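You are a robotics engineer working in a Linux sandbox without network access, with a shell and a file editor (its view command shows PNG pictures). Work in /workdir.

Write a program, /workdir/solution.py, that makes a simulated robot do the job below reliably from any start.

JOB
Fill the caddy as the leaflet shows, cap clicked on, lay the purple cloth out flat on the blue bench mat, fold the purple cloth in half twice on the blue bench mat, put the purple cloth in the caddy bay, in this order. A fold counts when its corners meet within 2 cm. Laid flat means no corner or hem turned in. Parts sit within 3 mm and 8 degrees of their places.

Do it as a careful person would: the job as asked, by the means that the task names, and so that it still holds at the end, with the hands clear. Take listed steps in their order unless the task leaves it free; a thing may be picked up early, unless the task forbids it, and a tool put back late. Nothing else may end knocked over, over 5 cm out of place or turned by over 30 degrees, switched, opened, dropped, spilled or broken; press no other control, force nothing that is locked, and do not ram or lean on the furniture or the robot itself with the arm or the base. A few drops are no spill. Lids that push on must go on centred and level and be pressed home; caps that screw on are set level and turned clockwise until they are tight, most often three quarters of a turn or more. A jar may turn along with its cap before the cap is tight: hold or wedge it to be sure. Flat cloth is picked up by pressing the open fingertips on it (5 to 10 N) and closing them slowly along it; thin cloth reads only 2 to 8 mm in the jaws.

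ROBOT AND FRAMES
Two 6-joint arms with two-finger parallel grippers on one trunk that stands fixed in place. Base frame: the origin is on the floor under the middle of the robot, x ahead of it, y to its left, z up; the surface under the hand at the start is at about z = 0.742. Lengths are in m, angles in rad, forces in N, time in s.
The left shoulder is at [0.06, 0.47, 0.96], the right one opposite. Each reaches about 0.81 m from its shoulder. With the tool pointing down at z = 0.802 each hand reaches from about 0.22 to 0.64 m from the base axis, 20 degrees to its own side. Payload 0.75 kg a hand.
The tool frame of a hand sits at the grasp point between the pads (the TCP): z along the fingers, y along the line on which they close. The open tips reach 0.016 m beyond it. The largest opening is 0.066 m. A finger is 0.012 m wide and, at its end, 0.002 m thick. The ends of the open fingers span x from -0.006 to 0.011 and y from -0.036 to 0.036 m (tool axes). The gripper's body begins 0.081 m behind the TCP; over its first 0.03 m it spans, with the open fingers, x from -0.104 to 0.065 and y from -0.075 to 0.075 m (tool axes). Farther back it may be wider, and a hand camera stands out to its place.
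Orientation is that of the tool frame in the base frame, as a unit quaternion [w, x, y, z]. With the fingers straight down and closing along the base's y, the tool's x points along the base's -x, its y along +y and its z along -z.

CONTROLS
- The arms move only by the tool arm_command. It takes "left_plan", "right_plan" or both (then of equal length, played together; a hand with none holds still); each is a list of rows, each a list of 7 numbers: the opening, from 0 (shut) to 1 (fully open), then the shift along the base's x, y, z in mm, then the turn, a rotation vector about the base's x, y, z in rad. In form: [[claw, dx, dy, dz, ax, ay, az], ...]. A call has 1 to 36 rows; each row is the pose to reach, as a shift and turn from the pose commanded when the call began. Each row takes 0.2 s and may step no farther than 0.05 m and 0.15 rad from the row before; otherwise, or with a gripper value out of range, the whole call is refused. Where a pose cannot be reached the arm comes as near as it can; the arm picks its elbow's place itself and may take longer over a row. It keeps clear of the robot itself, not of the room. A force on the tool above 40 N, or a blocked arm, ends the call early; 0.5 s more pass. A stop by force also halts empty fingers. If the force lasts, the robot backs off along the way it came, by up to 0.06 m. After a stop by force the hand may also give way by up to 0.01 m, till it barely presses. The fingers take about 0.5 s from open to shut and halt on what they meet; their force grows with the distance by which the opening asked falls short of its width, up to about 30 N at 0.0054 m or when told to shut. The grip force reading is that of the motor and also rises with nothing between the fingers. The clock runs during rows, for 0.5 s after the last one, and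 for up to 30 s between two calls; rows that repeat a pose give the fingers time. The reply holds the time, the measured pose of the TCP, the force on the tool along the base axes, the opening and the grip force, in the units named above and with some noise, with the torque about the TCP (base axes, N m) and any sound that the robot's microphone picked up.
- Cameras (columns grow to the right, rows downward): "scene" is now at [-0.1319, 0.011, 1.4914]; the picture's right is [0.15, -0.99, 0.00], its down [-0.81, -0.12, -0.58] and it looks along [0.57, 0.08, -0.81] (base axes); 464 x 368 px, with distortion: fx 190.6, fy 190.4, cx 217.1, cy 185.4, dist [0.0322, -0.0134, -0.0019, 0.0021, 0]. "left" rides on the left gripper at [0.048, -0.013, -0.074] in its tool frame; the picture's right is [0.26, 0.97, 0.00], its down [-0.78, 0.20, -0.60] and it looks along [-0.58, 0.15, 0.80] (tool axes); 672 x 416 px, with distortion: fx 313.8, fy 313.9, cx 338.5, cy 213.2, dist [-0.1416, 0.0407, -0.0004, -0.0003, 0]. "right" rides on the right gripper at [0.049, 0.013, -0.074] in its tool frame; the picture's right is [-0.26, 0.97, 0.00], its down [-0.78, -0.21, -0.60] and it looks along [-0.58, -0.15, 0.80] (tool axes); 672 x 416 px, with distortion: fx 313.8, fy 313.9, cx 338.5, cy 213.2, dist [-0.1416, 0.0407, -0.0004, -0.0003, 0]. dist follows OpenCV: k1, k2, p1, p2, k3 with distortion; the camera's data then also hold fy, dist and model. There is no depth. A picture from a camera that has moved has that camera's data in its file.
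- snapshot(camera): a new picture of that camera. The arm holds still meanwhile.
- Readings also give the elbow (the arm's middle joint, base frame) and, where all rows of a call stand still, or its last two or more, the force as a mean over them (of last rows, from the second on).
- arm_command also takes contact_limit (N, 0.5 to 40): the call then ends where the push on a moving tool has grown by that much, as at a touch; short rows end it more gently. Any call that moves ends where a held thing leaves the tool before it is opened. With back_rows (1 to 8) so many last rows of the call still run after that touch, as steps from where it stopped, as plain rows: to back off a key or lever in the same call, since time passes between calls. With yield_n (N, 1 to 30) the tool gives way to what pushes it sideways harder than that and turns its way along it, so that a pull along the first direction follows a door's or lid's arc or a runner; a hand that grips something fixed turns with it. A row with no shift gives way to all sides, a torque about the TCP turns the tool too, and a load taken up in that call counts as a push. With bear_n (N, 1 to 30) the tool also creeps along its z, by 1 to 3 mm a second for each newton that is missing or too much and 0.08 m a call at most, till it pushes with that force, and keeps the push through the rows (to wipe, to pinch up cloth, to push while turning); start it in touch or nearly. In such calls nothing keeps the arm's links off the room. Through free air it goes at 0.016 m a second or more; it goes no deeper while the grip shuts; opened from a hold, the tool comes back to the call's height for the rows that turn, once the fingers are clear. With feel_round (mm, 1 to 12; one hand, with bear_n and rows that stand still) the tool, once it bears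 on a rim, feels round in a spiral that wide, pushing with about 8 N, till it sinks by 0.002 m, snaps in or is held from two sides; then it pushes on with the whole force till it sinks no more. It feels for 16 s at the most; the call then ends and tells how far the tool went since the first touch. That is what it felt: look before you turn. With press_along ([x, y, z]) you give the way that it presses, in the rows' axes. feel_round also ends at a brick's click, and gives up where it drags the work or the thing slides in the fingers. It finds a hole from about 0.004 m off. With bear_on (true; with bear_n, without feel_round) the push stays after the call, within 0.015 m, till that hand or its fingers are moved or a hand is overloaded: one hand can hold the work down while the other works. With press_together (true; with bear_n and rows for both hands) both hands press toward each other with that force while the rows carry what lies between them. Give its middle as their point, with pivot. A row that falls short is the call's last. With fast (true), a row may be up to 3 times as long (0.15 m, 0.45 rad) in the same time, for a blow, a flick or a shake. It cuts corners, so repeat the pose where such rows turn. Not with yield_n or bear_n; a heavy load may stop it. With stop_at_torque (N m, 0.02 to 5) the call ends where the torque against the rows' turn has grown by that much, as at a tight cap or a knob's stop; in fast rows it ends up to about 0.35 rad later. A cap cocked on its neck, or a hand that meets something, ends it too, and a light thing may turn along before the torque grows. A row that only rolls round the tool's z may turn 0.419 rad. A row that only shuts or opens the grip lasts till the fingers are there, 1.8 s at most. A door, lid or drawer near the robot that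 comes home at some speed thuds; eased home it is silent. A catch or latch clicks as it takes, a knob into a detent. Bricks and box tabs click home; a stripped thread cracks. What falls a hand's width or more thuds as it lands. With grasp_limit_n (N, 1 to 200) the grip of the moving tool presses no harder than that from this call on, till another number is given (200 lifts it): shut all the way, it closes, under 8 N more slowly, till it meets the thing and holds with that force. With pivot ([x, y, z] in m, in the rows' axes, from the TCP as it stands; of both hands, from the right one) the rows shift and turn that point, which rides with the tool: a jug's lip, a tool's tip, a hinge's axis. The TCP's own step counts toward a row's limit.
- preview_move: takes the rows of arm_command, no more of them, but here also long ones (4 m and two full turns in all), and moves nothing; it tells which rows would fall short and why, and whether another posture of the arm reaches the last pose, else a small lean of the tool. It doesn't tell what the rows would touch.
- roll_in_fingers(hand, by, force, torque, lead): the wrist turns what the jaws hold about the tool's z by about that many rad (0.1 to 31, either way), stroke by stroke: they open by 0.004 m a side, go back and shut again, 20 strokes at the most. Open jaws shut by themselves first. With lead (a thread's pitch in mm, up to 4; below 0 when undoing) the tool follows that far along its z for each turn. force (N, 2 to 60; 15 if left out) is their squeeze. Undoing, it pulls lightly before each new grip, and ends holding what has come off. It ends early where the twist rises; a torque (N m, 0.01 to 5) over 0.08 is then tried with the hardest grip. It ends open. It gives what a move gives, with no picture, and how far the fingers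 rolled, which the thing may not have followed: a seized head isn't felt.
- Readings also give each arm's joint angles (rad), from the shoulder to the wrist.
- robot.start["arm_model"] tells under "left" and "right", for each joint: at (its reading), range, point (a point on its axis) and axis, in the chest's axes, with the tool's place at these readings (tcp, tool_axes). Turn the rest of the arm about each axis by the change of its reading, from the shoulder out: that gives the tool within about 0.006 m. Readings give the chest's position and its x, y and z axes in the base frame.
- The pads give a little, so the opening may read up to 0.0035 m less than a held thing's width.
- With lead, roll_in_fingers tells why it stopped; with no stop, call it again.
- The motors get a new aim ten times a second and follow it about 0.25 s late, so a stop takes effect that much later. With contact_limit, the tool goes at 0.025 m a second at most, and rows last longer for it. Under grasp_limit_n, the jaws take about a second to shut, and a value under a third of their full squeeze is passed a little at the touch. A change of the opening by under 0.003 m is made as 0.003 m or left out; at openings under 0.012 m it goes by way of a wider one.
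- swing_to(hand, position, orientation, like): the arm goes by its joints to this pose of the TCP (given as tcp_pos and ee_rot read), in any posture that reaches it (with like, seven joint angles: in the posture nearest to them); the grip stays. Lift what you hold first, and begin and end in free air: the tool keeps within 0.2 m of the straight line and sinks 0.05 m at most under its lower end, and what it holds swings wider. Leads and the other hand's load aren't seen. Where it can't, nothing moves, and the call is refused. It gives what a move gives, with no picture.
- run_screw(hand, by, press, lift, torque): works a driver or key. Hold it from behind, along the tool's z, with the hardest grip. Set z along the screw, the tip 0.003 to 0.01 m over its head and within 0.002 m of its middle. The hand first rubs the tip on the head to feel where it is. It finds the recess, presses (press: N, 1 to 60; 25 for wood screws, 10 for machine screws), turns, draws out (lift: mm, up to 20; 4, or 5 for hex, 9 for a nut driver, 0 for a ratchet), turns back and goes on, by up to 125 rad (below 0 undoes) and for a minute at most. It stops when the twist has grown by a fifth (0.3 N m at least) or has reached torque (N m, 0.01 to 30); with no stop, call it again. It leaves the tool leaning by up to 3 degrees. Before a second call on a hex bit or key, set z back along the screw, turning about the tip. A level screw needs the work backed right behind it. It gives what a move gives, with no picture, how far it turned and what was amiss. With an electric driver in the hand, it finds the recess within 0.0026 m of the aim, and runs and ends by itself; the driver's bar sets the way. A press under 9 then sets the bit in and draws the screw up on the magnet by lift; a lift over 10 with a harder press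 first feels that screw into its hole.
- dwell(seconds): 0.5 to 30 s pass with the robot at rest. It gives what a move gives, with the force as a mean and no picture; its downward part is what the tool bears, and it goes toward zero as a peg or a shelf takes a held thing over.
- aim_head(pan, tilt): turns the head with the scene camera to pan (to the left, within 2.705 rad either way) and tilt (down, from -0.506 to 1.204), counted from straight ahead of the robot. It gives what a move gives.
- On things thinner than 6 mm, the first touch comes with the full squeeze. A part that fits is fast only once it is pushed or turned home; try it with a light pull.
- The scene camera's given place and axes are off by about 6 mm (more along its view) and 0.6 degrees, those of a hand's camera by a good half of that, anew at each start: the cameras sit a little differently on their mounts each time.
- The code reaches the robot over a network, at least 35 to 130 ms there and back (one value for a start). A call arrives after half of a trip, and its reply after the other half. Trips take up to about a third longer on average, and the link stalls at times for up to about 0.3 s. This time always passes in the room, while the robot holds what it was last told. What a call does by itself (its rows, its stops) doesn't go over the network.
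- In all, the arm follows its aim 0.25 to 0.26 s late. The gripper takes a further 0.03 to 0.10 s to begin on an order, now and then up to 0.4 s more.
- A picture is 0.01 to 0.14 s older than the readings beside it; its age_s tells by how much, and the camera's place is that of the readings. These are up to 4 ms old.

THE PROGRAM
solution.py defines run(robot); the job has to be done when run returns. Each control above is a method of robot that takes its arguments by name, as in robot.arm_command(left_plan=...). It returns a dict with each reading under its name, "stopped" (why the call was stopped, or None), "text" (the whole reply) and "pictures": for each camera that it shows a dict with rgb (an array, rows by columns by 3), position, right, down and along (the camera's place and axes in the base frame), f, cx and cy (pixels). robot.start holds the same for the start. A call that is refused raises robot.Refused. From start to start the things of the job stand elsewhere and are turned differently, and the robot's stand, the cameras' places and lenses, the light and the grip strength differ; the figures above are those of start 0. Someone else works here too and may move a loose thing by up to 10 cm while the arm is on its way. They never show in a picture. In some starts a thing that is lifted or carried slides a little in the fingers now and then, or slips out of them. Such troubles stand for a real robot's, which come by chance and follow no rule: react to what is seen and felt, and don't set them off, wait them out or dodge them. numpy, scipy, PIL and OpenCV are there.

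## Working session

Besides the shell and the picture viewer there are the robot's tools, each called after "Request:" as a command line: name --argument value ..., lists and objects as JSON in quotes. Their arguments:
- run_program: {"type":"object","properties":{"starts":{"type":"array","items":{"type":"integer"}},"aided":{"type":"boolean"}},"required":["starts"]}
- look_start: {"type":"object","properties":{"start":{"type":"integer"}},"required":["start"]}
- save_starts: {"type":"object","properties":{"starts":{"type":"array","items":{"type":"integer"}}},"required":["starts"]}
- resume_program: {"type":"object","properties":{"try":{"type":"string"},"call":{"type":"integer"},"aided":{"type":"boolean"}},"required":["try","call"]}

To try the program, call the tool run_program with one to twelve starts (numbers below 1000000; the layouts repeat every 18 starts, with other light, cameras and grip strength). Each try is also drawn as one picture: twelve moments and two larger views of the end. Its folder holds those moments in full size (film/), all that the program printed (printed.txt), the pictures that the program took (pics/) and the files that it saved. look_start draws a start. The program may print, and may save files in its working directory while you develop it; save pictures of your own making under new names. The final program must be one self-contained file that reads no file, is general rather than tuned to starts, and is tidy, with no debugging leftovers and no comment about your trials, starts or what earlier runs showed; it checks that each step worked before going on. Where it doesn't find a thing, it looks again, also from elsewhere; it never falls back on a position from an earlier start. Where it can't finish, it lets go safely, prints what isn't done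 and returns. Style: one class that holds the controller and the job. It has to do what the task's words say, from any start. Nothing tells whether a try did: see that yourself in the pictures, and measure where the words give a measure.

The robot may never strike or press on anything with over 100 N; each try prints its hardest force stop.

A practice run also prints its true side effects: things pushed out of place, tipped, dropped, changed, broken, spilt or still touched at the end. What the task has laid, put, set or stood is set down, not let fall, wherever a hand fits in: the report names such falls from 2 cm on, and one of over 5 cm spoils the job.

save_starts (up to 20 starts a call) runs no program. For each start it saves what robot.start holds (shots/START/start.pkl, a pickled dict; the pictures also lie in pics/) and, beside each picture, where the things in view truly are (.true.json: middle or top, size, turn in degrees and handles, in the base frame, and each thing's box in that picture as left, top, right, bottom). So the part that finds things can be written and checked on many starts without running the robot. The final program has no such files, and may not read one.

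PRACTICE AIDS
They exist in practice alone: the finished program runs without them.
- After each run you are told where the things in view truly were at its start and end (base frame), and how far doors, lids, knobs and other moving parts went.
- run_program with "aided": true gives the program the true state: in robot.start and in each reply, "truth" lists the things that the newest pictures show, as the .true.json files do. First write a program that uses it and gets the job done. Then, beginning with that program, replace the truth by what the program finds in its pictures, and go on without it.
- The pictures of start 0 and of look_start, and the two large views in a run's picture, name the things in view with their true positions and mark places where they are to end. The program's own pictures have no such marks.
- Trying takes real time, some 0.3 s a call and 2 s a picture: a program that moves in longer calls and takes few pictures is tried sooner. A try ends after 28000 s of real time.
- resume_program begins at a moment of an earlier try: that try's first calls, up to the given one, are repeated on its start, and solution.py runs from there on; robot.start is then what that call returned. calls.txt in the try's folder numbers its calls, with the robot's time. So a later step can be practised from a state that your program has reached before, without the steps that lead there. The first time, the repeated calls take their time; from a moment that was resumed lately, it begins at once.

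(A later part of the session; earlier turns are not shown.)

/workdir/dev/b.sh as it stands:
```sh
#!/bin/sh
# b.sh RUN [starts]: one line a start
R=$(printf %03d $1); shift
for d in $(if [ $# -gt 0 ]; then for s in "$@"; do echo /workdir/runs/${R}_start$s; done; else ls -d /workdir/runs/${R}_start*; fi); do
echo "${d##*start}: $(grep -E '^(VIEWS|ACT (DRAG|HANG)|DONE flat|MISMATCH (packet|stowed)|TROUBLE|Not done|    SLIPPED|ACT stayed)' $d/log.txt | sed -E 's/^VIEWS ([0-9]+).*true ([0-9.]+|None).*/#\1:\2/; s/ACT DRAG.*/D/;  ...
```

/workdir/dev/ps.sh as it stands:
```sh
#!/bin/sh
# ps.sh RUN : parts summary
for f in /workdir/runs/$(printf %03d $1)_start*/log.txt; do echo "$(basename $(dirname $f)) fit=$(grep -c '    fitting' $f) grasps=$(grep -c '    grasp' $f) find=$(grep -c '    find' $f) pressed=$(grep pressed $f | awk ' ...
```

```bash
cd /workdir && cat src/85_stow.py src/90_job.py
```

```text
    # ------------------------------------------------------------ stowing

    def bay(self):
        """The frame of the middle of the caddy's bay."""
        return self.landmark("caddy") @ frame((BAY_MIDDLE, 0, 0))

    def take_packet(self, along):
        """Squeeze up all layers of the packet at its closed corner; returns the way from there to its open one."""
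        corners = self.find_packet(along)
        edges = unit(corners[[1, 3]] - corners[2])
        inward = unit(edges.sum(0))
        touch = self.handiest({"right": self.touches("right", corners[2] + (STRADDLE + 0.001) * inward, heading_of(inward), gap=OPENING, flips=[0])})["right"]
        self.park("left")
        self.hover("right", touch, OPENING)
        corner = self.outer_corner(self.close_up("right", corners[2]), corners[2], -leftward(edges[0]), leftward(edges[1]))
        print('ACT lean',touch.lean,(corner-corners[2])*1000)
        layers(self,'before')
        self.pinch({"right": shifted(touch.pose, (*(corner - corners[2]), 0))}, OPENING)
        layers(self,'pinched')
        return inward

    def stowing(self, start, inward):
        """The stations that lift the packet by its corner and lay it down along the bay's diagonal."""
        bay = self.bay()
        diagonal = unit(bay[:2, 0] + bay[:2, 1])
        top, peak = bay[:2, 3] + 0.085 * diagonal, start + 0.09 * inward
        steps = [(start + 0.03 * inward, 0.09, 0), (peak, 0.19, 0), (peak, 0.26, 0.2), ((peak + top) / 2, 0.27, 0.6), (top, 0.26, 1)]
        steps += [(bay[:2, 3] + out * diagonal, height, 1) for out, height in ((0.085, 0.2), (0.065, 0.175), (0.01, 0.135), (-0.052, 0.065), (-0.08, 0.024))]
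        ways = [unit(inward + share * (diagonal - inward)) for _, _, share in steps]
        return [{"right": self.holds("right", above(place, height), heading_of(way), 0.3 * way, 1)} for (place, height, _), way in zip(steps, ways)]

    def stow(self, along):
        """Lay the packet in the bay and see that it lies within the walls."""
        inward = self.take_packet(along)
        path = self.plan(self.stowing(self.tips("right")[:2], inward))["right"]
        self.bring({"right": path[:5]}, 0.02); layers(self,'hanging')
        self.bring({"right": path[5:-1]}, 0.012); layers(self,'over')
        self.bring({"right": path[-1:]}, 0.01, free=False); layers(self,'down')
        self.cloth = self.bay()[:2, 3]
        self.release(["right"])
        self.go("right", shifted(self.tool("right"), UP * 0.03 - 0.06 * self.tool("right")[:3, 2]), step=0.015)
        outline = self.find_cloth()
        beyond = outside(self.bay(), (BAY_HALF, BAY_HALF), outline.points)
        mism(self,f'stowed {beyond.max():.3f} {outline.area/CLOTH**2:.2f}'); uv(self,*self.bay()[:2,:2].T,self.bay()[:2,3])
        if np.mean(beyond > 0.015) > 0.2 or not 0.2 < outline.area / CLOTH ** 2 < 0.34:
            raise Trouble("the cloth does not lie folded in the bay")

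    # ------------------------------------------------------------ the job

    def put_cloth_away(self):
        """Lay the cloth flat, fold it twice and stow it; after a mishap, begin again with laying it flat."""
        for _ in range(3):
            corners = self.lay_flat()
            print('DONE flat',(np.linalg.norm(truec(self)-np.roll(truec(self),1,0),axis=1)*1000).round(),((truec(self)[:,2]-BENCH)*1000).round(),self.robot.truth['purple cloth'].get('lies_open'))
            try:
                near, along = self.folding_place()
                self.fold_once(corners, near, along)
                return self.stow(self.fold_again(near, along))
            except Trouble as trouble:
                print('TROUBLE',trouble)
                self.put_down()
        raise Trouble("the cloth could not be folded and stowed")

    def withdraw(self):
        """Set down whatever the hands hold and take them clear."""
        if self.held:
            self.set_aside()
        self.put_down()
        for side in SIDES:
            self.park(side)

    def work(self):
        """Do the steps in their order; where one fails, let go and tell what is not done."""
        steps = [("finding the things", self.survey)]
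        steps += [(f"putting the {name} in its place", partial(self.fit_in, name)) for name in ("bottle", "cap", "tube", "brush")]
        steps += [("finding the cloth", self.survey_left), ("laying flat, folding and stowing the cloth", self.put_cloth_away)]
        try:
            while steps:
                steps[0][1]()
                steps.pop(0)
        except (Trouble, self.robot.Refused) as trouble:
            print(f"Not done: {'; '.join(label for label, _ in steps)} ({trouble})")
        try:
            self.withdraw()
        except (Trouble, self.robot.Refused) as trouble:
            print(f"Not done: taking the hands clear ({trouble})")


def run(robot):
    CaddyJob(robot).work()
```

Request:
run_program --starts '[490,491,492,493,494,495,496,497,498,499,500,501]' --aided true

```text
start 490: the program ran to its end; ended at 606 s after 256 calls; force stops 0; side effects: cc cloth is still touched; picture: runs/134_start490/film.png
truly, at the start (base frame, m): screen cleaner bottle middle [0.631, -0.42, 0.791], turned -35.0 degrees; swab tube middle [0.455, -0.118, 0.784], turned 104.0 degrees; dust brush middle [0.559, -0.341, 0.793], turned -82.0 degrees; spray cap middle [0.516, -0.353, 0.756], turned -91.0 degrees; purple cloth middle [0.394, 0.265, 0.756], its own corners [[0.419, 0.337, 0.75], [0.363, 0.265, 0.741], [0.354, 0.151, 0.743], [0.487, 0.291, 0.741]], 23% lying open; blue bench mat top [0.455, -0.15, 0.742], turned -90.0 degrees; caddy bay top [0.301, -0.335, 0.746], turned -90.0 degrees; cleaning caddy middle [0.335, -0.335, 0.757], turned -90.0 degrees; leaflet middle [0.646, -0.018, 0.875], turned -89.0 degrees; slim battery middle [0.53, -0.665, 0.756], turned -90.0 degrees
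truly, at the end (base frame, m): screen cleaner bottle middle [0.431, -0.281, 0.795], turned -15.0 degrees; swab tube middle [0.43, -0.341, 0.788], turned 111.0 degrees; dust brush middle [0.429, -0.4, 0.797], turned -73.0 degrees; spray cap middle [0.431, -0.281, 0.834], turned -79.0 degrees; purple cloth middle [0.377, 0.009, 0.746], its own corners [[0.371, 0.173, 0.745], [0.255, -0.1, 0.751], [0.261, -0.099, 0.747], [0.374, 0.17, 0.743]], 50% lying open; blue bench mat top [0.455, -0.15, 0.742], turned -90.0 degrees; caddy bay top [0.295, -0.339, 0.746], turned -91.0 degrees; cleaning caddy middle [0.329, -0.339, 0.757], turned -91.0 degrees; leaflet middle [0.646, -0.018, 0.875], turned -89.0 degrees
RuntimeError: wall time over

start 491: the program ran to its end; ended at 636 s after 264 calls; force stops 0; side effects: cc cloth is still touched; picture: runs/134_start491/film.png
truly, at the start (base frame, m): screen cleaner bottle middle [0.647, -0.424, 0.791], turned -117.0 degrees; swab tube middle [0.618, -0.549, 0.784], turned -84.0 degrees; dust brush middle [0.651, -0.476, 0.793], turned -113.0 degrees; spray cap middle [0.559, -0.263, 0.756], turned 166.0 degrees; purple cloth middle [0.451, 0.186, 0.754], its own corners [[0.46, 0.247, 0.744], [0.408, 0.181, 0.741], [0.442, 0.055, 0.743], [0.541, 0.257, 0.741]], 29% lying open; blue bench mat top [0.555, -0.25, 0.742], turned -90.0 degrees; caddy bay top [0.401, -0.435, 0.746], turned -90.0 degrees; cleaning caddy middle [0.435, -0.435, 0.757], turned -90.0 degrees
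truly, at the end (base frame, m): screen cleaner bottle middle [0.531, -0.377, 0.795], turned -60.0 degrees; swab tube middle [0.529, -0.436, 0.788], turned -29.0 degrees; dust brush middle [0.528, -0.497, 0.797], turned -116.0 degrees; purple cloth middle [0.414, -0.05, 0.747], its own corners [[0.481, 0.101, 0.744], [0.258, -0.096, 0.747], [0.259, -0.101, 0.745], [0.483, 0.095, 0.743]], 49% lying open; blue bench mat top [0.555, -0.25, 0.742], turned -90.0 degrees; caddy bay top [0.395, -0.435, 0.746], turned -91.0 degrees; cleaning caddy middle [0.429, -0.435, 0.757], turned -91.0 degrees; leaflet middle [0.792, -0.29, 0.875], turned -91.0 degrees
RuntimeError: wall time over

start 492: the program ran to its end; ended at 637 s after 266 calls; force stops 0; side effects: none; picture: runs/134_start492/film.png
truly, at the start (base frame, m): screen cleaner bottle middle [0.472, -0.297, 0.791], turned 28.0 degrees; swab tube middle [0.611, -0.378, 0.784], turned 118.0 degrees; dust brush middle [0.638, -0.473, 0.793], turned -91.0 degrees; spray cap middle [0.565, -0.447, 0.756], turned -152.0 degrees; purple cloth middle [0.426, 0.267, 0.757], its own corners [[0.435, 0.346, 0.747], [0.392, 0.273, 0.741], [0.416, 0.135, 0.741], [0.525, 0.319, 0.741]], 27% lying open; blue bench mat top [0.455, -0.25, 0.742], turned -90.0 degrees; caddy bay top [0.301, -0.435, 0.746], turned -90.0 degrees; leaflet middle [0.649, -0.087, 0.875], turned -100.0 degrees; cleaning caddy middle [0.335, -0.435, 0.757], turned -90.0 degrees
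truly, at the end (base frame, m): screen cleaner bottle middle [0.43, -0.377, 0.795], turned 4.0 degrees; swab tube middle [0.429, -0.437, 0.788], turned 157.0 degrees; dust brush middle [0.429, -0.497, 0.797], turned -80.0 degrees; spray cap middle [0.43, -0.377, 0.834], turned -151.0 degrees; purple cloth middle [0.399, -0.055, 0.745], its own corners [[0.463, 0.098, 0.742], [0.244, -0.104, 0.747], [0.245, -0.108, 0.743], [0.469, 0.088, 0.743]], 51% lying open; blue bench mat top [0.455, -0.25, 0.742], turned -90.0 degrees; caddy bay top [0.295, -0.436, 0.746], turned -90.0 degrees; leaflet middle [0.649, -0.087, 0.875], turned -100.0 degrees; cleaning caddy middle [0.329, -0.436, 0.757], turned -90.0 degrees; red scrap tray middle [0.38, 0.47, 0.754], turned -90.0 degrees; slim battery middle [0.53, -0.765, 0.756], turned -90.0 degrees
RuntimeError: wall time over

start 493: the program ran to its end; ended at 618 s after 266 calls; force stops 0; side effects: cc cloth is still touched; picture: runs/134_start493/film.png
truly, at the start (base frame, m): screen cleaner bottle middle [0.524, -0.116, 0.791], turned -113.0 degrees; swab tube middle [0.557, -0.457, 0.784], turned -145.0 degrees; dust brush middle [0.55, -0.333, 0.793], turned -67.0 degrees; spray cap middle [0.564, -0.403, 0.756], turned 70.0 degrees; purple cloth middle [0.367, 0.273, 0.756], its own corners [[0.397, 0.337, 0.743], [0.324, 0.292, 0.741], [0.297, 0.167, 0.747], [0.485, 0.293, 0.741]], 29% lying open; blue bench mat top [0.455, -0.15, 0.742], turned -90.0 degrees; caddy bay top [0.301, -0.335, 0.746], turned -90.0 degrees; cleaning caddy middle [0.335, -0.335, 0.757], turned -90.0 degrees; slim battery middle [0.53, -0.665, 0.756], turned -90.0 degrees; leaflet middle [0.688, -0.062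, 0.875], turned -93.0 degrees
truly, at the end (base frame, m): screen cleaner bottle middle [0.436, -0.278, 0.795], turned -124.0 degrees; swab tube middle [0.436, -0.337, 0.788], turned -98.0 degrees; dust brush middle [0.435, -0.397, 0.797], turned -57.0 degrees; spray cap middle [0.436, -0.278, 0.834], turned 168.0 degrees; purple cloth middle [0.468, 0.063, 0.749], its own corners [[0.474, 0.158, 0.744], [0.479, 0.131, 0.778], [0.48, 0.127, 0.78], [0.481, 0.153, 0.743]], 24% lying open; blue bench mat top [0.455, -0.15, 0.742], turned -90.0 degrees; caddy bay top [0.301, -0.336, 0.746], turned -91.0 degrees; leaflet middle [0.688, -0.062, 0.875], turned -93.0 degrees; cleaning caddy middle [0.335, -0.337, 0.757], turned -91.0 degrees; red scrap tray middle [0.38, 0.57, 0.754], turned -90.0 degrees
RuntimeError: wall time over

start 494: the program ran to its end; ended at 572 s after 251 calls; force stops 0; side effects: cc cloth is still touched; picture: runs/134_start494/film.png
truly, at the start (base frame, m): screen cleaner bottle middle [0.514, -0.4, 0.791], turned 173.0 degrees; swab tube middle [0.541, -0.299, 0.784], turned -7.0 degrees; dust brush middle [0.579, -0.499, 0.793], turned -111.0 degrees; spray cap middle [0.544, -0.203, 0.756], turned -149.0 degrees; purple cloth middle [0.407, 0.27, 0.757], its own corners [[0.433, 0.34, 0.744], [0.38, 0.269, 0.741], [0.334, 0.165, 0.741], [0.518, 0.299, 0.741]], 29% lying open; blue bench mat top [0.455, -0.2, 0.742], turned -90.0 degrees; caddy bay top [0.301, -0.385, 0.746], turned -90.0 degrees; cleaning caddy middle [0.335, -0.385, 0.757], turned -90.0 degrees; leaflet middle [0.678, -0.149, 0.875], turned -90.0 degrees; slim battery middle [0.53, -0.715, 0.756], turned -90.0 degrees
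truly, at the end (base frame, m): screen cleaner bottle middle [0.434, -0.328, 0.795], turned -176.0 degrees; swab tube middle [0.434, -0.388, 0.788], turned 14.0 degrees; dust brush middle [0.433, -0.447, 0.797], turned -75.0 degrees; spray cap middle [0.434, -0.328, 0.834], turned -142.0 degrees; purple cloth middle [0.456, 0.028, 0.746], its own corners [[0.475, 0.129, 0.745], [0.468, 0.126, 0.753], [0.459, 0.115, 0.76], [0.477, 0.124, 0.743]], 27% lying open; blue bench mat top [0.455, -0.2, 0.742], turned -90.0 degrees; caddy bay top [0.299, -0.386, 0.746], turned -91.0 degrees; leaflet middle [0.678, -0.149, 0.875], turned -90.0 degrees; red scrap tray middle [0.38, 0.52, 0.754], turned -90.0 degrees; cleaning caddy middle [0.333, -0.387, 0.757], turned -91.0 degrees; grey bumper middle [0.314, 0.745, 0.771], turned -90.0 degrees; phone bezel middle [0.38, 0.745, 0.77], turned -90.0 degrees; cracked display middle [0.38, 0.745, 0.768], turned -90.0 degrees; rugged phone body middle [0.38, 0.745, 0.763], turned -90.0 degrees; orange bumper middle [0.446, 0.745, 0.771], turned -90.0 degrees
RuntimeError: wall time over

start 495: the program ran to its end; ended at 577 s after 253 calls; force stops 0; side effects: none; picture: runs/134_start495/film.png
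truly, at the start (base frame, m): screen cleaner bottle middle [0.522, -0.335, 0.791], turned -36.0 degrees; swab tube middle [0.415, -0.062, 0.784], turned 108.0 degrees; dust brush middle [0.638, -0.372, 0.793], turned -108.0 degrees; spray cap middle [0.471, -0.143, 0.756], turned 44.0 degrees; purple cloth middle [0.378, 0.302, 0.758], its own corners [[0.41, 0.368, 0.745], [0.345, 0.301, 0.741], [0.339, 0.184, 0.743], [0.489, 0.315, 0.741]], 26% lying open; blue bench mat top [0.455, -0.15, 0.742], turned -90.0 degrees; caddy bay top [0.301, -0.335, 0.746], turned -90.0 degrees; cleaning caddy middle [0.335, -0.335, 0.757], turned -90.0 degrees; leaflet middle [0.72, -0.133, 0.875], turned -91.0 degrees
truly, at the end (base frame, m): screen cleaner bottle middle [0.433, -0.279, 0.795], turned -24.0 degrees; swab tube middle [0.431, -0.34, 0.788], turned 106.0 degrees; dust brush middle [0.43, -0.399, 0.797], turned 162.0 degrees; spray cap middle [0.433, -0.279, 0.834], turned 35.0 degrees; purple cloth middle [0.284, -0.355, 0.758], its own corners [[0.351, -0.316, 0.747], [0.363, -0.288, 0.75], [0.344, -0.278, 0.758], [0.335, -0.309, 0.747]], 23% lying open; blue bench mat top [0.455, -0.15, 0.742], turned -90.0 degrees; caddy bay top [0.297, -0.337, 0.746], turned -91.0 degrees; red scrap tray middle [0.38, 0.57, 0.754], turned -90.0 degrees; cleaning caddy middle [0.331, -0.337, 0.757], turned -91.0 degrees; back cover middle [0.385, -0.755, 0.748], turned -95.0 degrees; slim battery middle [0.53, -0.665, 0.756], turned -90.0 degrees; grey bumper middle [0.314, 0.795, 0.771], turned -90.0 degrees; phone bezel middle [0.38, 0.795, 0.77], turned -90.0 degrees; cracked display middle [0.38, 0.795, 0.768], turned -90.0 degrees; rugged phone body middle [0.38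, 0.795, 0.763], turned -90.0 degrees; main board middle [0.53, -0.755, 0.756], turned -90.0 degrees

start 496: the program ran to its end; ended at 634 s after 267 calls; force stops 0; side effects: cc cloth is still touched; picture: runs/134_start496/film.png
truly, at the start (base frame, m): screen cleaner bottle middle [0.729, -0.419, 0.791], turned 32.0 degrees; swab tube middle [0.598, -0.125, 0.784], turned -118.0 degrees; dust brush middle [0.611, -0.304, 0.793], turned -71.0 degrees; spray cap middle [0.692, -0.316, 0.756], turned -29.0 degrees; purple cloth middle [0.5, 0.331, 0.756], its own corners [[0.507, 0.408, 0.743], [0.459, 0.349, 0.741], [0.482, 0.203, 0.741], [0.602, 0.377, 0.741]], 28% lying open; blue bench mat top [0.555, -0.15, 0.742], turned -90.0 degrees; caddy bay top [0.401, -0.335, 0.746], turned -90.0 degrees; back cover middle [0.485, -0.755, 0.748], turned -95.0 degrees; phone frame middle [0.485, -0.855, 0.745], turned -86.0 degrees; main board middle [0.63, -0.755, 0.756], turned -90.0 degrees; board rest middle [0.63, -0.755, 0.747], turned -90.0 degrees; charging board middle [0.63, -0.845, 0.756], turned -90.0 degrees; slim battery middle [0.63, -0.665, 0.756], turned -90.0 degrees
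truly, at the end (base frame, m): screen cleaner bottle middle [0.529, -0.278, 0.795], turned 77.0 degrees; swab tube middle [0.529, -0.338, 0.788], turned -108.0 degrees; dust brush middle [0.528, -0.398, 0.797], turned -73.0 degrees; purple cloth middle [0.423, -0.015, 0.747], its own corners [[0.486, 0.138, 0.744], [0.484, 0.138, 0.744], [0.267, -0.068, 0.745], [0.271, -0.07, 0.743]], 50% lying open; blue bench mat top [0.555, -0.15, 0.742], turned -90.0 degrees; caddy bay top [0.394, -0.336, 0.746], turned -91.0 degrees; cleaning caddy middle [0.428, -0.337, 0.757], turned -91.0 degrees; leaflet middle [0.786, -0.058, 0.875], turned -84.0 degrees
RuntimeError: wall time over

start 497: the program ran to its end; ended at 586 s after 246 calls; force stops 0; side effects: cc cloth is still touched; picture: runs/134_start497/film.png
truly, at the start (base frame, m): screen cleaner bottle middle [0.661, -0.244, 0.791], turned 107.0 degrees; swab tube middle [0.62, -0.195, 0.784], turned 104.0 degrees; dust brush middle [0.663, -0.35, 0.793], turned -111.0 degrees; spray cap middle [0.616, -0.41, 0.756], turned -122.0 degrees; purple cloth middle [0.493, 0.431, 0.755], its own corners [[0.548, 0.485, 0.748], [0.464, 0.466, 0.741], [0.383, 0.352, 0.741], [0.604, 0.406, 0.741]], 30% lying open; blue bench mat top [0.555, -0.1, 0.742], turned -90.0 degrees; caddy bay top [0.401, -0.285, 0.746], turned -90.0 degrees; cleaning caddy middle [0.435, -0.285, 0.757], turned -90.0 degrees
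truly, at the end (base frame, m): screen cleaner bottle middle [0.532, -0.226, 0.795], turned 85.0 degrees; purple cloth middle [0.481, 0.028, 0.747], its own corners [[0.513, 0.129, 0.745], [0.507, 0.124, 0.752], [0.491, 0.11, 0.749], [0.512, 0.126, 0.743]], 26% lying open; blue bench mat top [0.555, -0.1, 0.742], turned -90.0 degrees; caddy bay top [0.398, -0.286, 0.746], turned -90.0 degrees; cleaning caddy middle [0.432, -0.286, 0.757], turned -90.0 degrees; red scrap tray middle [0.48, 0.62, 0.754], turned -90.0 degrees; leaflet middle [0.821, -0.093, 0.875], turned -91.0 degrees
RuntimeError: wall time over

start 498: the program ran to its end; ended at 576 s after 250 calls; force stops 0; side effects: cc cloth is still touched; picture: runs/134_start498/film.png
truly, at the start (base frame, m): screen cleaner bottle middle [0.5, -0.089, 0.791], turned 172.0 degrees; swab tube middle [0.445, -0.139, 0.784], turned -153.0 degrees; dust brush middle [0.618, -0.312, 0.793], turned -84.0 degrees; spray cap middle [0.559, -0.374, 0.756], turned 31.0 degrees; purple cloth middle [0.424, 0.384, 0.756], its own corners [[0.418, 0.46, 0.741], [0.382, 0.39, 0.741], [0.396, 0.269, 0.759], [0.527, 0.431, 0.741]], 27% lying open; blue bench mat top [0.455, -0.1, 0.742], turned -90.0 degrees; caddy bay top [0.301, -0.285, 0.746], turned -90.0 degrees; cleaning caddy middle [0.335, -0.285, 0.757], turned -90.0 degrees
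truly, at the end (base frame, m): screen cleaner bottle middle [0.431, -0.233, 0.795], turned 163.0 degrees; swab tube middle [0.431, -0.292, 0.788], turned -154.0 degrees; dust brush middle [0.43, -0.353, 0.797], turned -59.0 degrees; spray cap middle [0.431, -0.233, 0.834], turned 52.0 degrees; purple cloth middle [0.277, -0.319, 0.758], its own corners [[0.343, -0.254, 0.747], [0.351, -0.263, 0.751], [0.332, -0.254, 0.755], [0.328, -0.251, 0.747]], 20% lying open; blue bench mat top [0.455, -0.1, 0.742], turned -90.0 degrees; caddy bay top [0.296, -0.29, 0.746], turned -91.0 degrees; cleaning caddy middle [0.33, -0.291, 0.757], turned -91.0 degrees; red scrap tray middle [0.38, 0.62, 0.754], turned -90.0 degrees; back cover middle [0.385, -0.705, 0.748], turned -95.0 degrees; slim battery middle [0.53, -0.615, 0.756], turned -90.0 degrees; grey bumper middle [0.314, 0.845, 0.771], turned -90.0 degrees
RuntimeError: wall time over

start 499: the program ran to its end; ended at 615 s after 261 calls; force stops 0; side effects: cc cloth is still touched; picture: runs/134_start499/film.png
truly, at the start (base frame, m): screen cleaner bottle middle [0.531, -0.405, 0.791], turned -111.0 degrees; swab tube middle [0.381, -0.279, 0.784], turned 59.0 degrees; dust brush middle [0.522, -0.5, 0.793], turned -109.0 degrees; spray cap middle [0.593, -0.559, 0.756], turned -141.0 degrees; purple cloth middle [0.331, 0.155, 0.757], its own corners [[0.37, 0.212, 0.742], [0.291, 0.171, 0.741], [0.262, 0.057, 0.749], [0.446, 0.16, 0.741]], 26% lying open; blue bench mat top [0.455, -0.25, 0.742], turned -90.0 degrees; caddy bay top [0.301, -0.435, 0.746], turned -90.0 degrees; cleaning caddy middle [0.335, -0.435, 0.757], turned -90.0 degrees; leaflet middle [0.637, -0.143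, 0.875], turned -96.0 degrees
truly, at the end (base frame, m): screen cleaner bottle middle [0.432, -0.377, 0.795], turned -120.0 degrees; swab tube middle [0.431, -0.436, 0.788], turned 78.0 degrees; dust brush middle [0.43, -0.497, 0.797], turned -93.0 degrees; spray cap middle [0.432, -0.377, 0.834], turned -125.0 degrees; purple cloth middle [0.346, -0.074, 0.745], its own corners [[0.206, 0.074, 0.747], [0.209, -0.219, 0.746], [0.455, -0.224, 0.743], [0.434, 0.07, 0.743]], 84% lying open; blue bench mat top [0.455, -0.25, 0.742], turned -90.0 degrees; caddy bay top [0.297, -0.435, 0.746], turned -91.0 degrees; leaflet middle [0.637, -0.143, 0.875], turned -96.0 degrees; cleaning caddy middle [0.331, -0.435, 0.757], turned -91.0 degrees; red scrap tray middle [0.38, 0.47, 0.754], turned -90.0 degrees
RuntimeError: wall time over

start 500: the program ran to its end; ended at 641 s after 263 calls; force stops 0; side effects: cc cloth is still touched; picture: runs/134_start500/film.png
truly, at the start (base frame, m): screen cleaner bottle middle [0.588, -0.456, 0.791], turned 55.0 degrees; swab tube middle [0.4, -0.165, 0.784], turned -137.0 degrees; dust brush middle [0.623, -0.32, 0.793], turned -86.0 degrees; spray cap middle [0.539, -0.289, 0.756], turned -70.0 degrees; purple cloth middle [0.372, 0.242, 0.755], its own corners [[0.412, 0.306, 0.75], [0.341, 0.272, 0.741], [0.276, 0.137, 0.743], [0.492, 0.246, 0.741]], 32% lying open; blue bench mat top [0.455, -0.15, 0.742], turned -90.0 degrees; caddy bay top [0.301, -0.335, 0.746], turned -90.0 degrees; leaflet middle [0.581, -0.005, 0.875], turned -87.0 degrees; cleaning caddy middle [0.335, -0.335, 0.757], turned -90.0 degrees
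truly, at the end (base frame, m): screen cleaner bottle middle [0.432, -0.276, 0.795], turned 81.0 degrees; swab tube middle [0.432, -0.335, 0.788], turned -131.0 degrees; dust brush middle [0.431, -0.395, 0.797], turned -104.0 degrees; purple cloth middle [0.356, -0.004, 0.755], its own corners [[0.289, 0.15, 0.772], [0.278, -0.144, 0.777], [0.484, -0.155, 0.743], [0.48, 0.14, 0.743]], 70% lying open; blue bench mat top [0.455, -0.15, 0.742], turned -90.0 degrees; caddy bay top [0.297, -0.334, 0.746], turned -90.0 degrees; cleaning caddy middle [0.331, -0.335, 0.757], turned -90.0 degrees; leaflet middle [0.587, -0.006, 0.875], turned -88.0 degrees; red scrap tray middle [0.38, 0.57, 0.754], turned -90.0 degrees
RuntimeError: wall time over

start 501: the program ran to its end; ended at 666 s after 287 calls; force stops 0; side effects: none; picture: runs/134_start501/film.png
truly, at the start (base frame, m): screen cleaner bottle middle [0.437, -0.096, 0.791], turned 176.0 degrees; swab tube middle [0.617, -0.426, 0.784], turned 80.0 degrees; dust brush middle [0.613, -0.305, 0.793], turned -84.0 degrees; spray cap middle [0.594, -0.363, 0.756], turned 103.0 degrees; purple cloth middle [0.396, 0.32, 0.758], its own corners [[0.428, 0.386, 0.745], [0.352, 0.325, 0.741], [0.337, 0.214, 0.741], [0.506, 0.327, 0.746]], 26% lying open; blue bench mat top [0.455, -0.15, 0.742], turned -90.0 degrees; caddy bay top [0.301, -0.335, 0.746], turned -90.0 degrees; cleaning caddy middle [0.335, -0.335, 0.757], turned -90.0 degrees; leaflet middle [0.663, -0.011, 0.875], turned -103.0 degrees
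truly, at the end (base frame, m): screen cleaner bottle middle [0.431, -0.276, 0.795], turned 158.0 degrees; swab tube middle [0.432, -0.337, 0.788], turned 125.0 degrees; dust brush middle [0.432, -0.396, 0.797], turned -104.0 degrees; spray cap middle [0.431, -0.276, 0.834], turned 151.0 degrees; purple cloth middle [0.377, -0.005, 0.743], its own corners [[0.23, 0.147, 0.743], [0.226, -0.151, 0.746], [0.522, -0.16, 0.743], [0.529, 0.139, 0.744]], 100% lying open; blue bench mat top [0.455, -0.15, 0.742], turned -90.0 degrees; caddy bay top [0.297, -0.338, 0.746], turned -90.0 degrees; cleaning caddy middle [0.331, -0.338, 0.757], turned -90.0 degrees; leaflet middle [0.663, -0.011, 0.875], turned -103.0 degrees; red scrap tray middle [0.38, 0.57, 0.754], turned -90.0 degrees
RuntimeError: wall time over
```

```bash
cd /workdir && sh dev/b.sh 134; sh dev/ps.sh 134; for s in $(seq 490 501); do echo == $s; grep -E "^PHASE|stayed|MISM|LAYERS|ACT lean|ACT packet|TROUBLE|DONE" runs/134_start$s/log.txt | cut -c1-260; done
```

```text
490: #111:0.23 D #136:0.39 out #164:0.92 in #190:1.0 FLAT[293. 297. 292. 291.] T:hands cannot get there #216:0.51 in #242:1.0 FLAT[294. 298. 293. 292.] 
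491: #114:0.29 D #133:0.38 out #168:0.89 in #196:0.94 out #224:0.92 in #251:0.98 FLAT[293. 297. 292. 291.] 
492: #112:0.27 D #130:0.38 out #157:0.94 in #183:0.98 out #211:0.97 in #237:1.0 FLAT[297. 298. 295. 294.] T:hands cannot get there #263:0.51 in 
493: #159:0.29 D #178:0.41 out #205:0.94 in #232:1.0 FLAT[297. 296. 295. 295.] st0.0 
494: #115:0.29 D #133:0.39 out #160:0.89 in #187:1.0 FLAT[295. 299. 291. 292.] st0.0 #229:0.27 packet=26 
495: #112:0.26 D #130:0.44 out #158:0.92 in #186:0.99 FLAT[296. 299. 295. 296.] st0.0 #228:0.26 packet=26 #250:0.23 stowed=40 
496: #123:0.28 D #141:0.45 out #169:0.91 in #197:0.89 out #225:0.94 in #251:1.0 FLAT[296. 297. 298. 298.] 
497: #115:0.3 D #133:0.48 out #162:0.92 in #188:1.0 FLAT[297. 298. 296. 297.] st0.0 #229:0.27 packet=14 
498: #116:0.27 D #134:0.5 out #162:0.92 in #190:1.0 FLAT[297. 299. 296. 296.] st0.0 #233:0.27 packet=15 
499: #111:0.26 D #129:0.33 out #156:0.74 in #183:0.99 FLAT[294. 299. 285. 293.] T:hands cannot get there #212:0.52 in #239:0.92 out 
500: #113:0.32 D #133:0.39 out #159:0.76 in #186:0.7 out #212:0.95 D T:fingers did not get down to the cloth #222:0.95 FLAT[274. 293. 287. 298.] T:hands cannot get there #248:0.51 in 
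501: #126:0.26 D #145:0.44 out #172:0.97 in #199:0.99 FLAT[287. 298. 296. 298.] T:hands cannot get there #225:0.51 in #252:0.99 out #280:1.0 FLAT[299. 298. 296. 299.] 
134_start490 fit=4 grasps=4 find=4 pressed=12, slides= lowsup= 2 
134_start491 fit=4 grasps=4 find=4 pressed=12, slides= lowsup=bottle:0.2 bottle:0.17  0 
134_start492 fit=4 grasps=4 find=4 pressed=12, slides= lowsup=bottle:0.19  0 
134_start493 fit=7 grasps=7 find=4 pressed=12, slides=cap:21./-8.  lowsup=bottle:0.19 bottle:0.21 bottle:0.2 bottle:0.19  2 
134_start494 fit=4 grasps=4 find=4 pressed=12, slides= lowsup=bottle:0.2 bottle:0.17 bottle:0.21 bottle:0.16 cap:0.2  1 
134_start495 fit=4 grasps=4 find=4 pressed=12, slides= lowsup=bottle:0.2 bottle:0.21 bottle:0.19  3 
caddy [0.331, -0.337] -91.0 bel [ 325. -339.  -20.] bottle [1, 0, 53] t0 tube [0, -1, 46] t0 brush [0, 0, 55] t0 cap [1, 0, 92] t0
134_start496 fit=4 grasps=9 find=4 pressed=12, slides=bottle:-1.9/-5.3 bottle:-1.1/-4.1  lowsup= 0 
134_start497 fit=4 grasps=4 find=4 pressed=12, slides= lowsup=bottle:0.19 bottle:0.17  1 
134_start498 fit=4 grasps=4 find=4 pressed=12,18, slides= lowsup= 2 
134_start499 fit=4 grasps=4 find=4 pressed=12, slides= lowsup=bottle:0.19 bottle:0.14  0 
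134_start500 fit=4 grasps=4 find=4 pressed=12, slides= lowsup=bottle:0.19 bottle:0.16 bottle:0.12  0 
134_start501 fit=5 grasps=4 find=4 pressed=12, slides= lowsup=bottle:0.18 bottle:0.21 bottle:0.16 bottle:0.15  2 
== 490
DONE flat [293. 297. 292. 291.] [1. 2. 1. 9.] 1.0
MISMATCH half 0.298 [0.165 0.154] [3, 4, 293, 293, 293, 293] z [3, 9, 6, 1]
PHASE half (-247, -25, 172) (-1, -1, 3) (-296, -1, 9) (-295, 2, 6) (-2, 1, 1)
TROUBLE the hands cannot get there
DONE flat [294. 298. 293. 292.] [1. 1. 1. 7.] 1.0
== 491
DONE flat [293. 297. 292. 291.] [1. 1. 1. 1.] 0.98
== 492
DONE flat [297. 298. 295. 294.] [1. 2. 5. 5.] 1.0
MISMATCH half 0.302 [0.164 0.155] [5, 12, 296, 298, 299, 300] z [0, 5, 1, 1]
PHASE half (-255, -31, 184) (-3, -1, 0) (-301, -2, 5) (-303, 1, 1) (-5, 10, 1)
TROUBLE the hands cannot get there
== 493
DONE flat [297. 296. 295. 295.] [1. 2. 1. 2.] 1.0
MISMATCH half 0.304 [0.16  0.155] [5, 6, 296, 296, 297, 297] z [2, 4, 1, 1]
PHASE half (-311, -11, 168) (-7, -9, 2) (-304, -6, 4) (-303, -2, 1) (-6, -3, 1)
ACT lean 0.19999999999999984 [-2.5073 -0.908 ]
PHASE raised (40, 28, 47) (284, -16, 1) (34, 17, 62) (31, 15, 59) (287, -10, 1)
ACT stayed 0.0 0.93 0.0031
== 494
DONE flat [295. 299. 291. 292.] [1. 3. 1. 8.] 1.0
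MISMATCH half 0.301 [0.161 0.152] [6, 8, 297, 297, 299, 299] z [2, 5, 1, 1]
PHASE half (-272, -10, 167) (-3, -1, 2) (-302, -1, 5) (-300, 2, 1) (-3, 7, 1)
ACT lean 0.2999999999999998 [ 1.0014 -0.8378]
PHASE raised (42, 25, 49) (293, -7, 3) (36, 17, 62) (35, 14, 59) (294, 2, 1)
ACT stayed 0.0 0.46 0.0032
PHASE held (-40, 23, 22) (-8, -6, 2) (-35, 9, 35) (-41, 13, 37) (-8, 2, 1)
PHASE gone (-22, 3, 71) (-7, -5, 2) (-14, -10, 9) (-27, -6, 18) (-8, 2, 1)
MISMATCH packet [7, 11, 15, 17, 25, 26] z [2, 9, 18, 1]
ACT packet [163. 155. 147. 148.] [7. 6. 2. 3.]
ACT lean 0.09999999999999987 [-50.3198  -5.6374]
LAYERS before 88 46 [(190, 1, 2), (189, 9, 9), (177, 16, 18), (184, -3, 1)] 0.0661
== 495
DONE flat [296. 299. 295. 296.] [1. 3. 1. 4.] 0.99
MISMATCH half 0.302 [0.162 0.15 ] [6, 10, 297, 298, 298, 299] z [1, 5, 1, 1]
PHASE half (-307, -18, 171) (3, 1, 1) (-294, 1, 5) (-296, 5, 1) (2, 11, 1)
ACT lean 0.2999999999999998 [-0.6471 -0.9566]
PHASE raised (41, 33, 45) (294, -6, 2) (42, 30, 56) (36, 22, 54) (290, 2, 1)
ACT stayed 0.0 0.25 0.0026
PHASE held (-43, 28, 20) (-9, -6, 2) (-33, 22, 30) (-40, 27, 38) (-13, 2, 1)
PHASE gone (-17, 4, 64) (-8, -4, 3) (-8, -5, 18) (-22, -1, 24) (-13, 2, 1)
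MISMATCH packet [8, 15, 16, 19, 25, 26] z [3, 18, 24, 1]
ACT packet [157. 153. 155. 144.] [6. 6. 1. 4.]
ACT lean 0.09999999999999987 [-25.7494  12.7311]
LAYERS before 78 46 [(193, 1, 3), (194, 3, 18), (181, 10, 24), (185, 2, 1)] 0.066
LAYERS pinched 77 27 [(167, -17, 2), (167, -16, 19), (154, -8, 25), (163, -14, 1)] 0.003
LAYERS hanging 44 276 [(18, 8, 111), (46, 18, 118), (40, 42, 147), (6, 14, 113)] 0.003
LAYERS over 44 66 [(132, -3, 5), (156, 16, 5), (145, 34, 16), (118, 11, 6)] 0.003
LAYERS down 44 24 [(139, -24, 5), (167, -12, 6), (161, 8, 14), (132, -8, 5)] 0.003
MISMATCH stowed -0.004 0.23 [17, 23, 31, 34, 35, 40] z [5, 8, 16, 5]
MISMATCH end [17, 23, 31, 34, 35, 40] z [5, 8, 16, 5]
== 496
DONE flat [296. 297. 298. 298.] [1. 1. 1. 1.] 1.0
== 497
DONE flat [297. 298. 296. 297.] [1. 3. 1. 2.] 1.0
MISMATCH half 0.301 [0.162 0.157] [4, 6, 298, 298, 298, 299] z [2, 5, 3, 1]
PHASE half (-308, -10, 176) (2, 10, 2) (-296, 6, 5) (-296, 9, 3) (2, 17, 1)
ACT lean 0.2999999999999998 [ 1.4273 -0.3467]
PHASE raised (41, 30, 57) (293, 5, 2) (44, 37, 77) (39, 31, 69) (291, 9, 1)
ACT stayed 0.0 0.17 0.0023
PHASE held (-41, 25, 20) (-7, 6, 3) (-23, 19, 28) (-33, 26, 34) (-9, 10, 1)
PHASE gone (-13, 5, 66) (-6, 6, 3) (-8, 2, 6) (-19, 3, 5) (-9, 10, 1)
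MISMATCH packet [5, 5, 9, 11, 13, 14] z [3, 6, 5, 1]
ACT packet [163. 155. 154. 148.] [6. 6. 2. 2.]
ACT lean 0.09999999999999987 [-39.4942   8.9386]
LAYERS before 81 47 [(192, -9, 3), (193, -5, 6), (185, 3, 5), (187, -9, 1)] 0.0657
== 498
DONE flat [297. 299. 296. 296.] [1. 3. 1. 2.] 1.0
MISMATCH half 0.305 [0.161 0.157] [5, 6, 295, 299, 299, 302] z [3, 5, 1, 1]
PHASE half (-310, -9, 180) (1, 1, 3) (-298, 1, 5) (-303, 4, 1) (-3, 4, 1)
ACT lean 0.19999999999999984 [-1.7655 -3.139 ]
PHASE raised (44, 29, 48) (299, -5, 2) (44, 25, 64) (40, 19, 61) (295, -3, 1)
ACT stayed 0.0 0.54 0.0029
PHASE held (-42, 28, 16) (-8, -3, 3) (-31, 19, 27) (-38, 22, 33) (-13, -1, 1)
PHASE gone (-9, -2, 57) (-7, -4, 3) (-11, -5, 10) (-19, -6, 12) (-13, -1, 1)
MISMATCH packet [7, 8, 9, 10, 14, 15] z [3, 10, 12, 1]
ACT packet [160. 158. 154. 146.] [8. 7. 2. 3.]
ACT lean 0.19999999999999984 [-30.0301  25.1523]
LAYERS before 71 45 [(196, -2, 3), (194, 1, 10), (189, 8, 12), (190, 0, 1)] 0.0659
LAYERS pinched 70 27 [(156, -40, 3), (155, -35, 8), (150, -27, 12), (151, -35, 1)] 0.003
LAYERS hanging 45 279 [(32, 18, 125), (47, 12, 132), (54, 13, 161), (19, 28, 125)] 0.003
LAYERS over 44 65 [(126, 10, 5), (127, -3, 8), (117, 11, 8), (115, 21, 5)] 0.003
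== 499
DONE flat [294. 299. 285. 293.] [1. 1. 3. 1.] 0.99
MISMATCH half 0.313 [0.162 0.153] [13, 18, 287, 298, 300, 311] z [2, 4, 4, 1]
PHASE half (-260, -30, 179) (1, -2, 2) (-299, -1, 4) (-310, 13, 4) (-12, -2, 1)
TROUBLE the hands cannot get there
== 500
TROUBLE the fingers did not get down to the cloth
DONE flat [274. 293. 287. 298.] [2. 1. 1. 2.] 0.95
MISMATCH half 0.300 [0.159 0.159] [5, 6, 293, 294, 299, 300] z [1, 3, 1, 1]
PHASE half (-212, 1, 163) (3, 2, 1) (-290, 3, 3) (-296, 4, 1) (4, 7, 1)
TROUBLE the hands cannot get there
== 501
DONE flat [287. 298. 296. 298.] [1. 3. 1. 2.] 0.99
MISMATCH half 0.301 [0.164 0.156] [3, 5, 296, 298, 299, 301] z [2, 5, 2, 1]
PHASE half (-249, -22, 171) (-3, 5, 2) (-301, 4, 5) (-304, 7, 2) (-5, 7, 1)
TROUBLE the hands cannot get there
DONE flat [299. 298. 296. 299.] [1. 4. 1. 2.] 1.0
```

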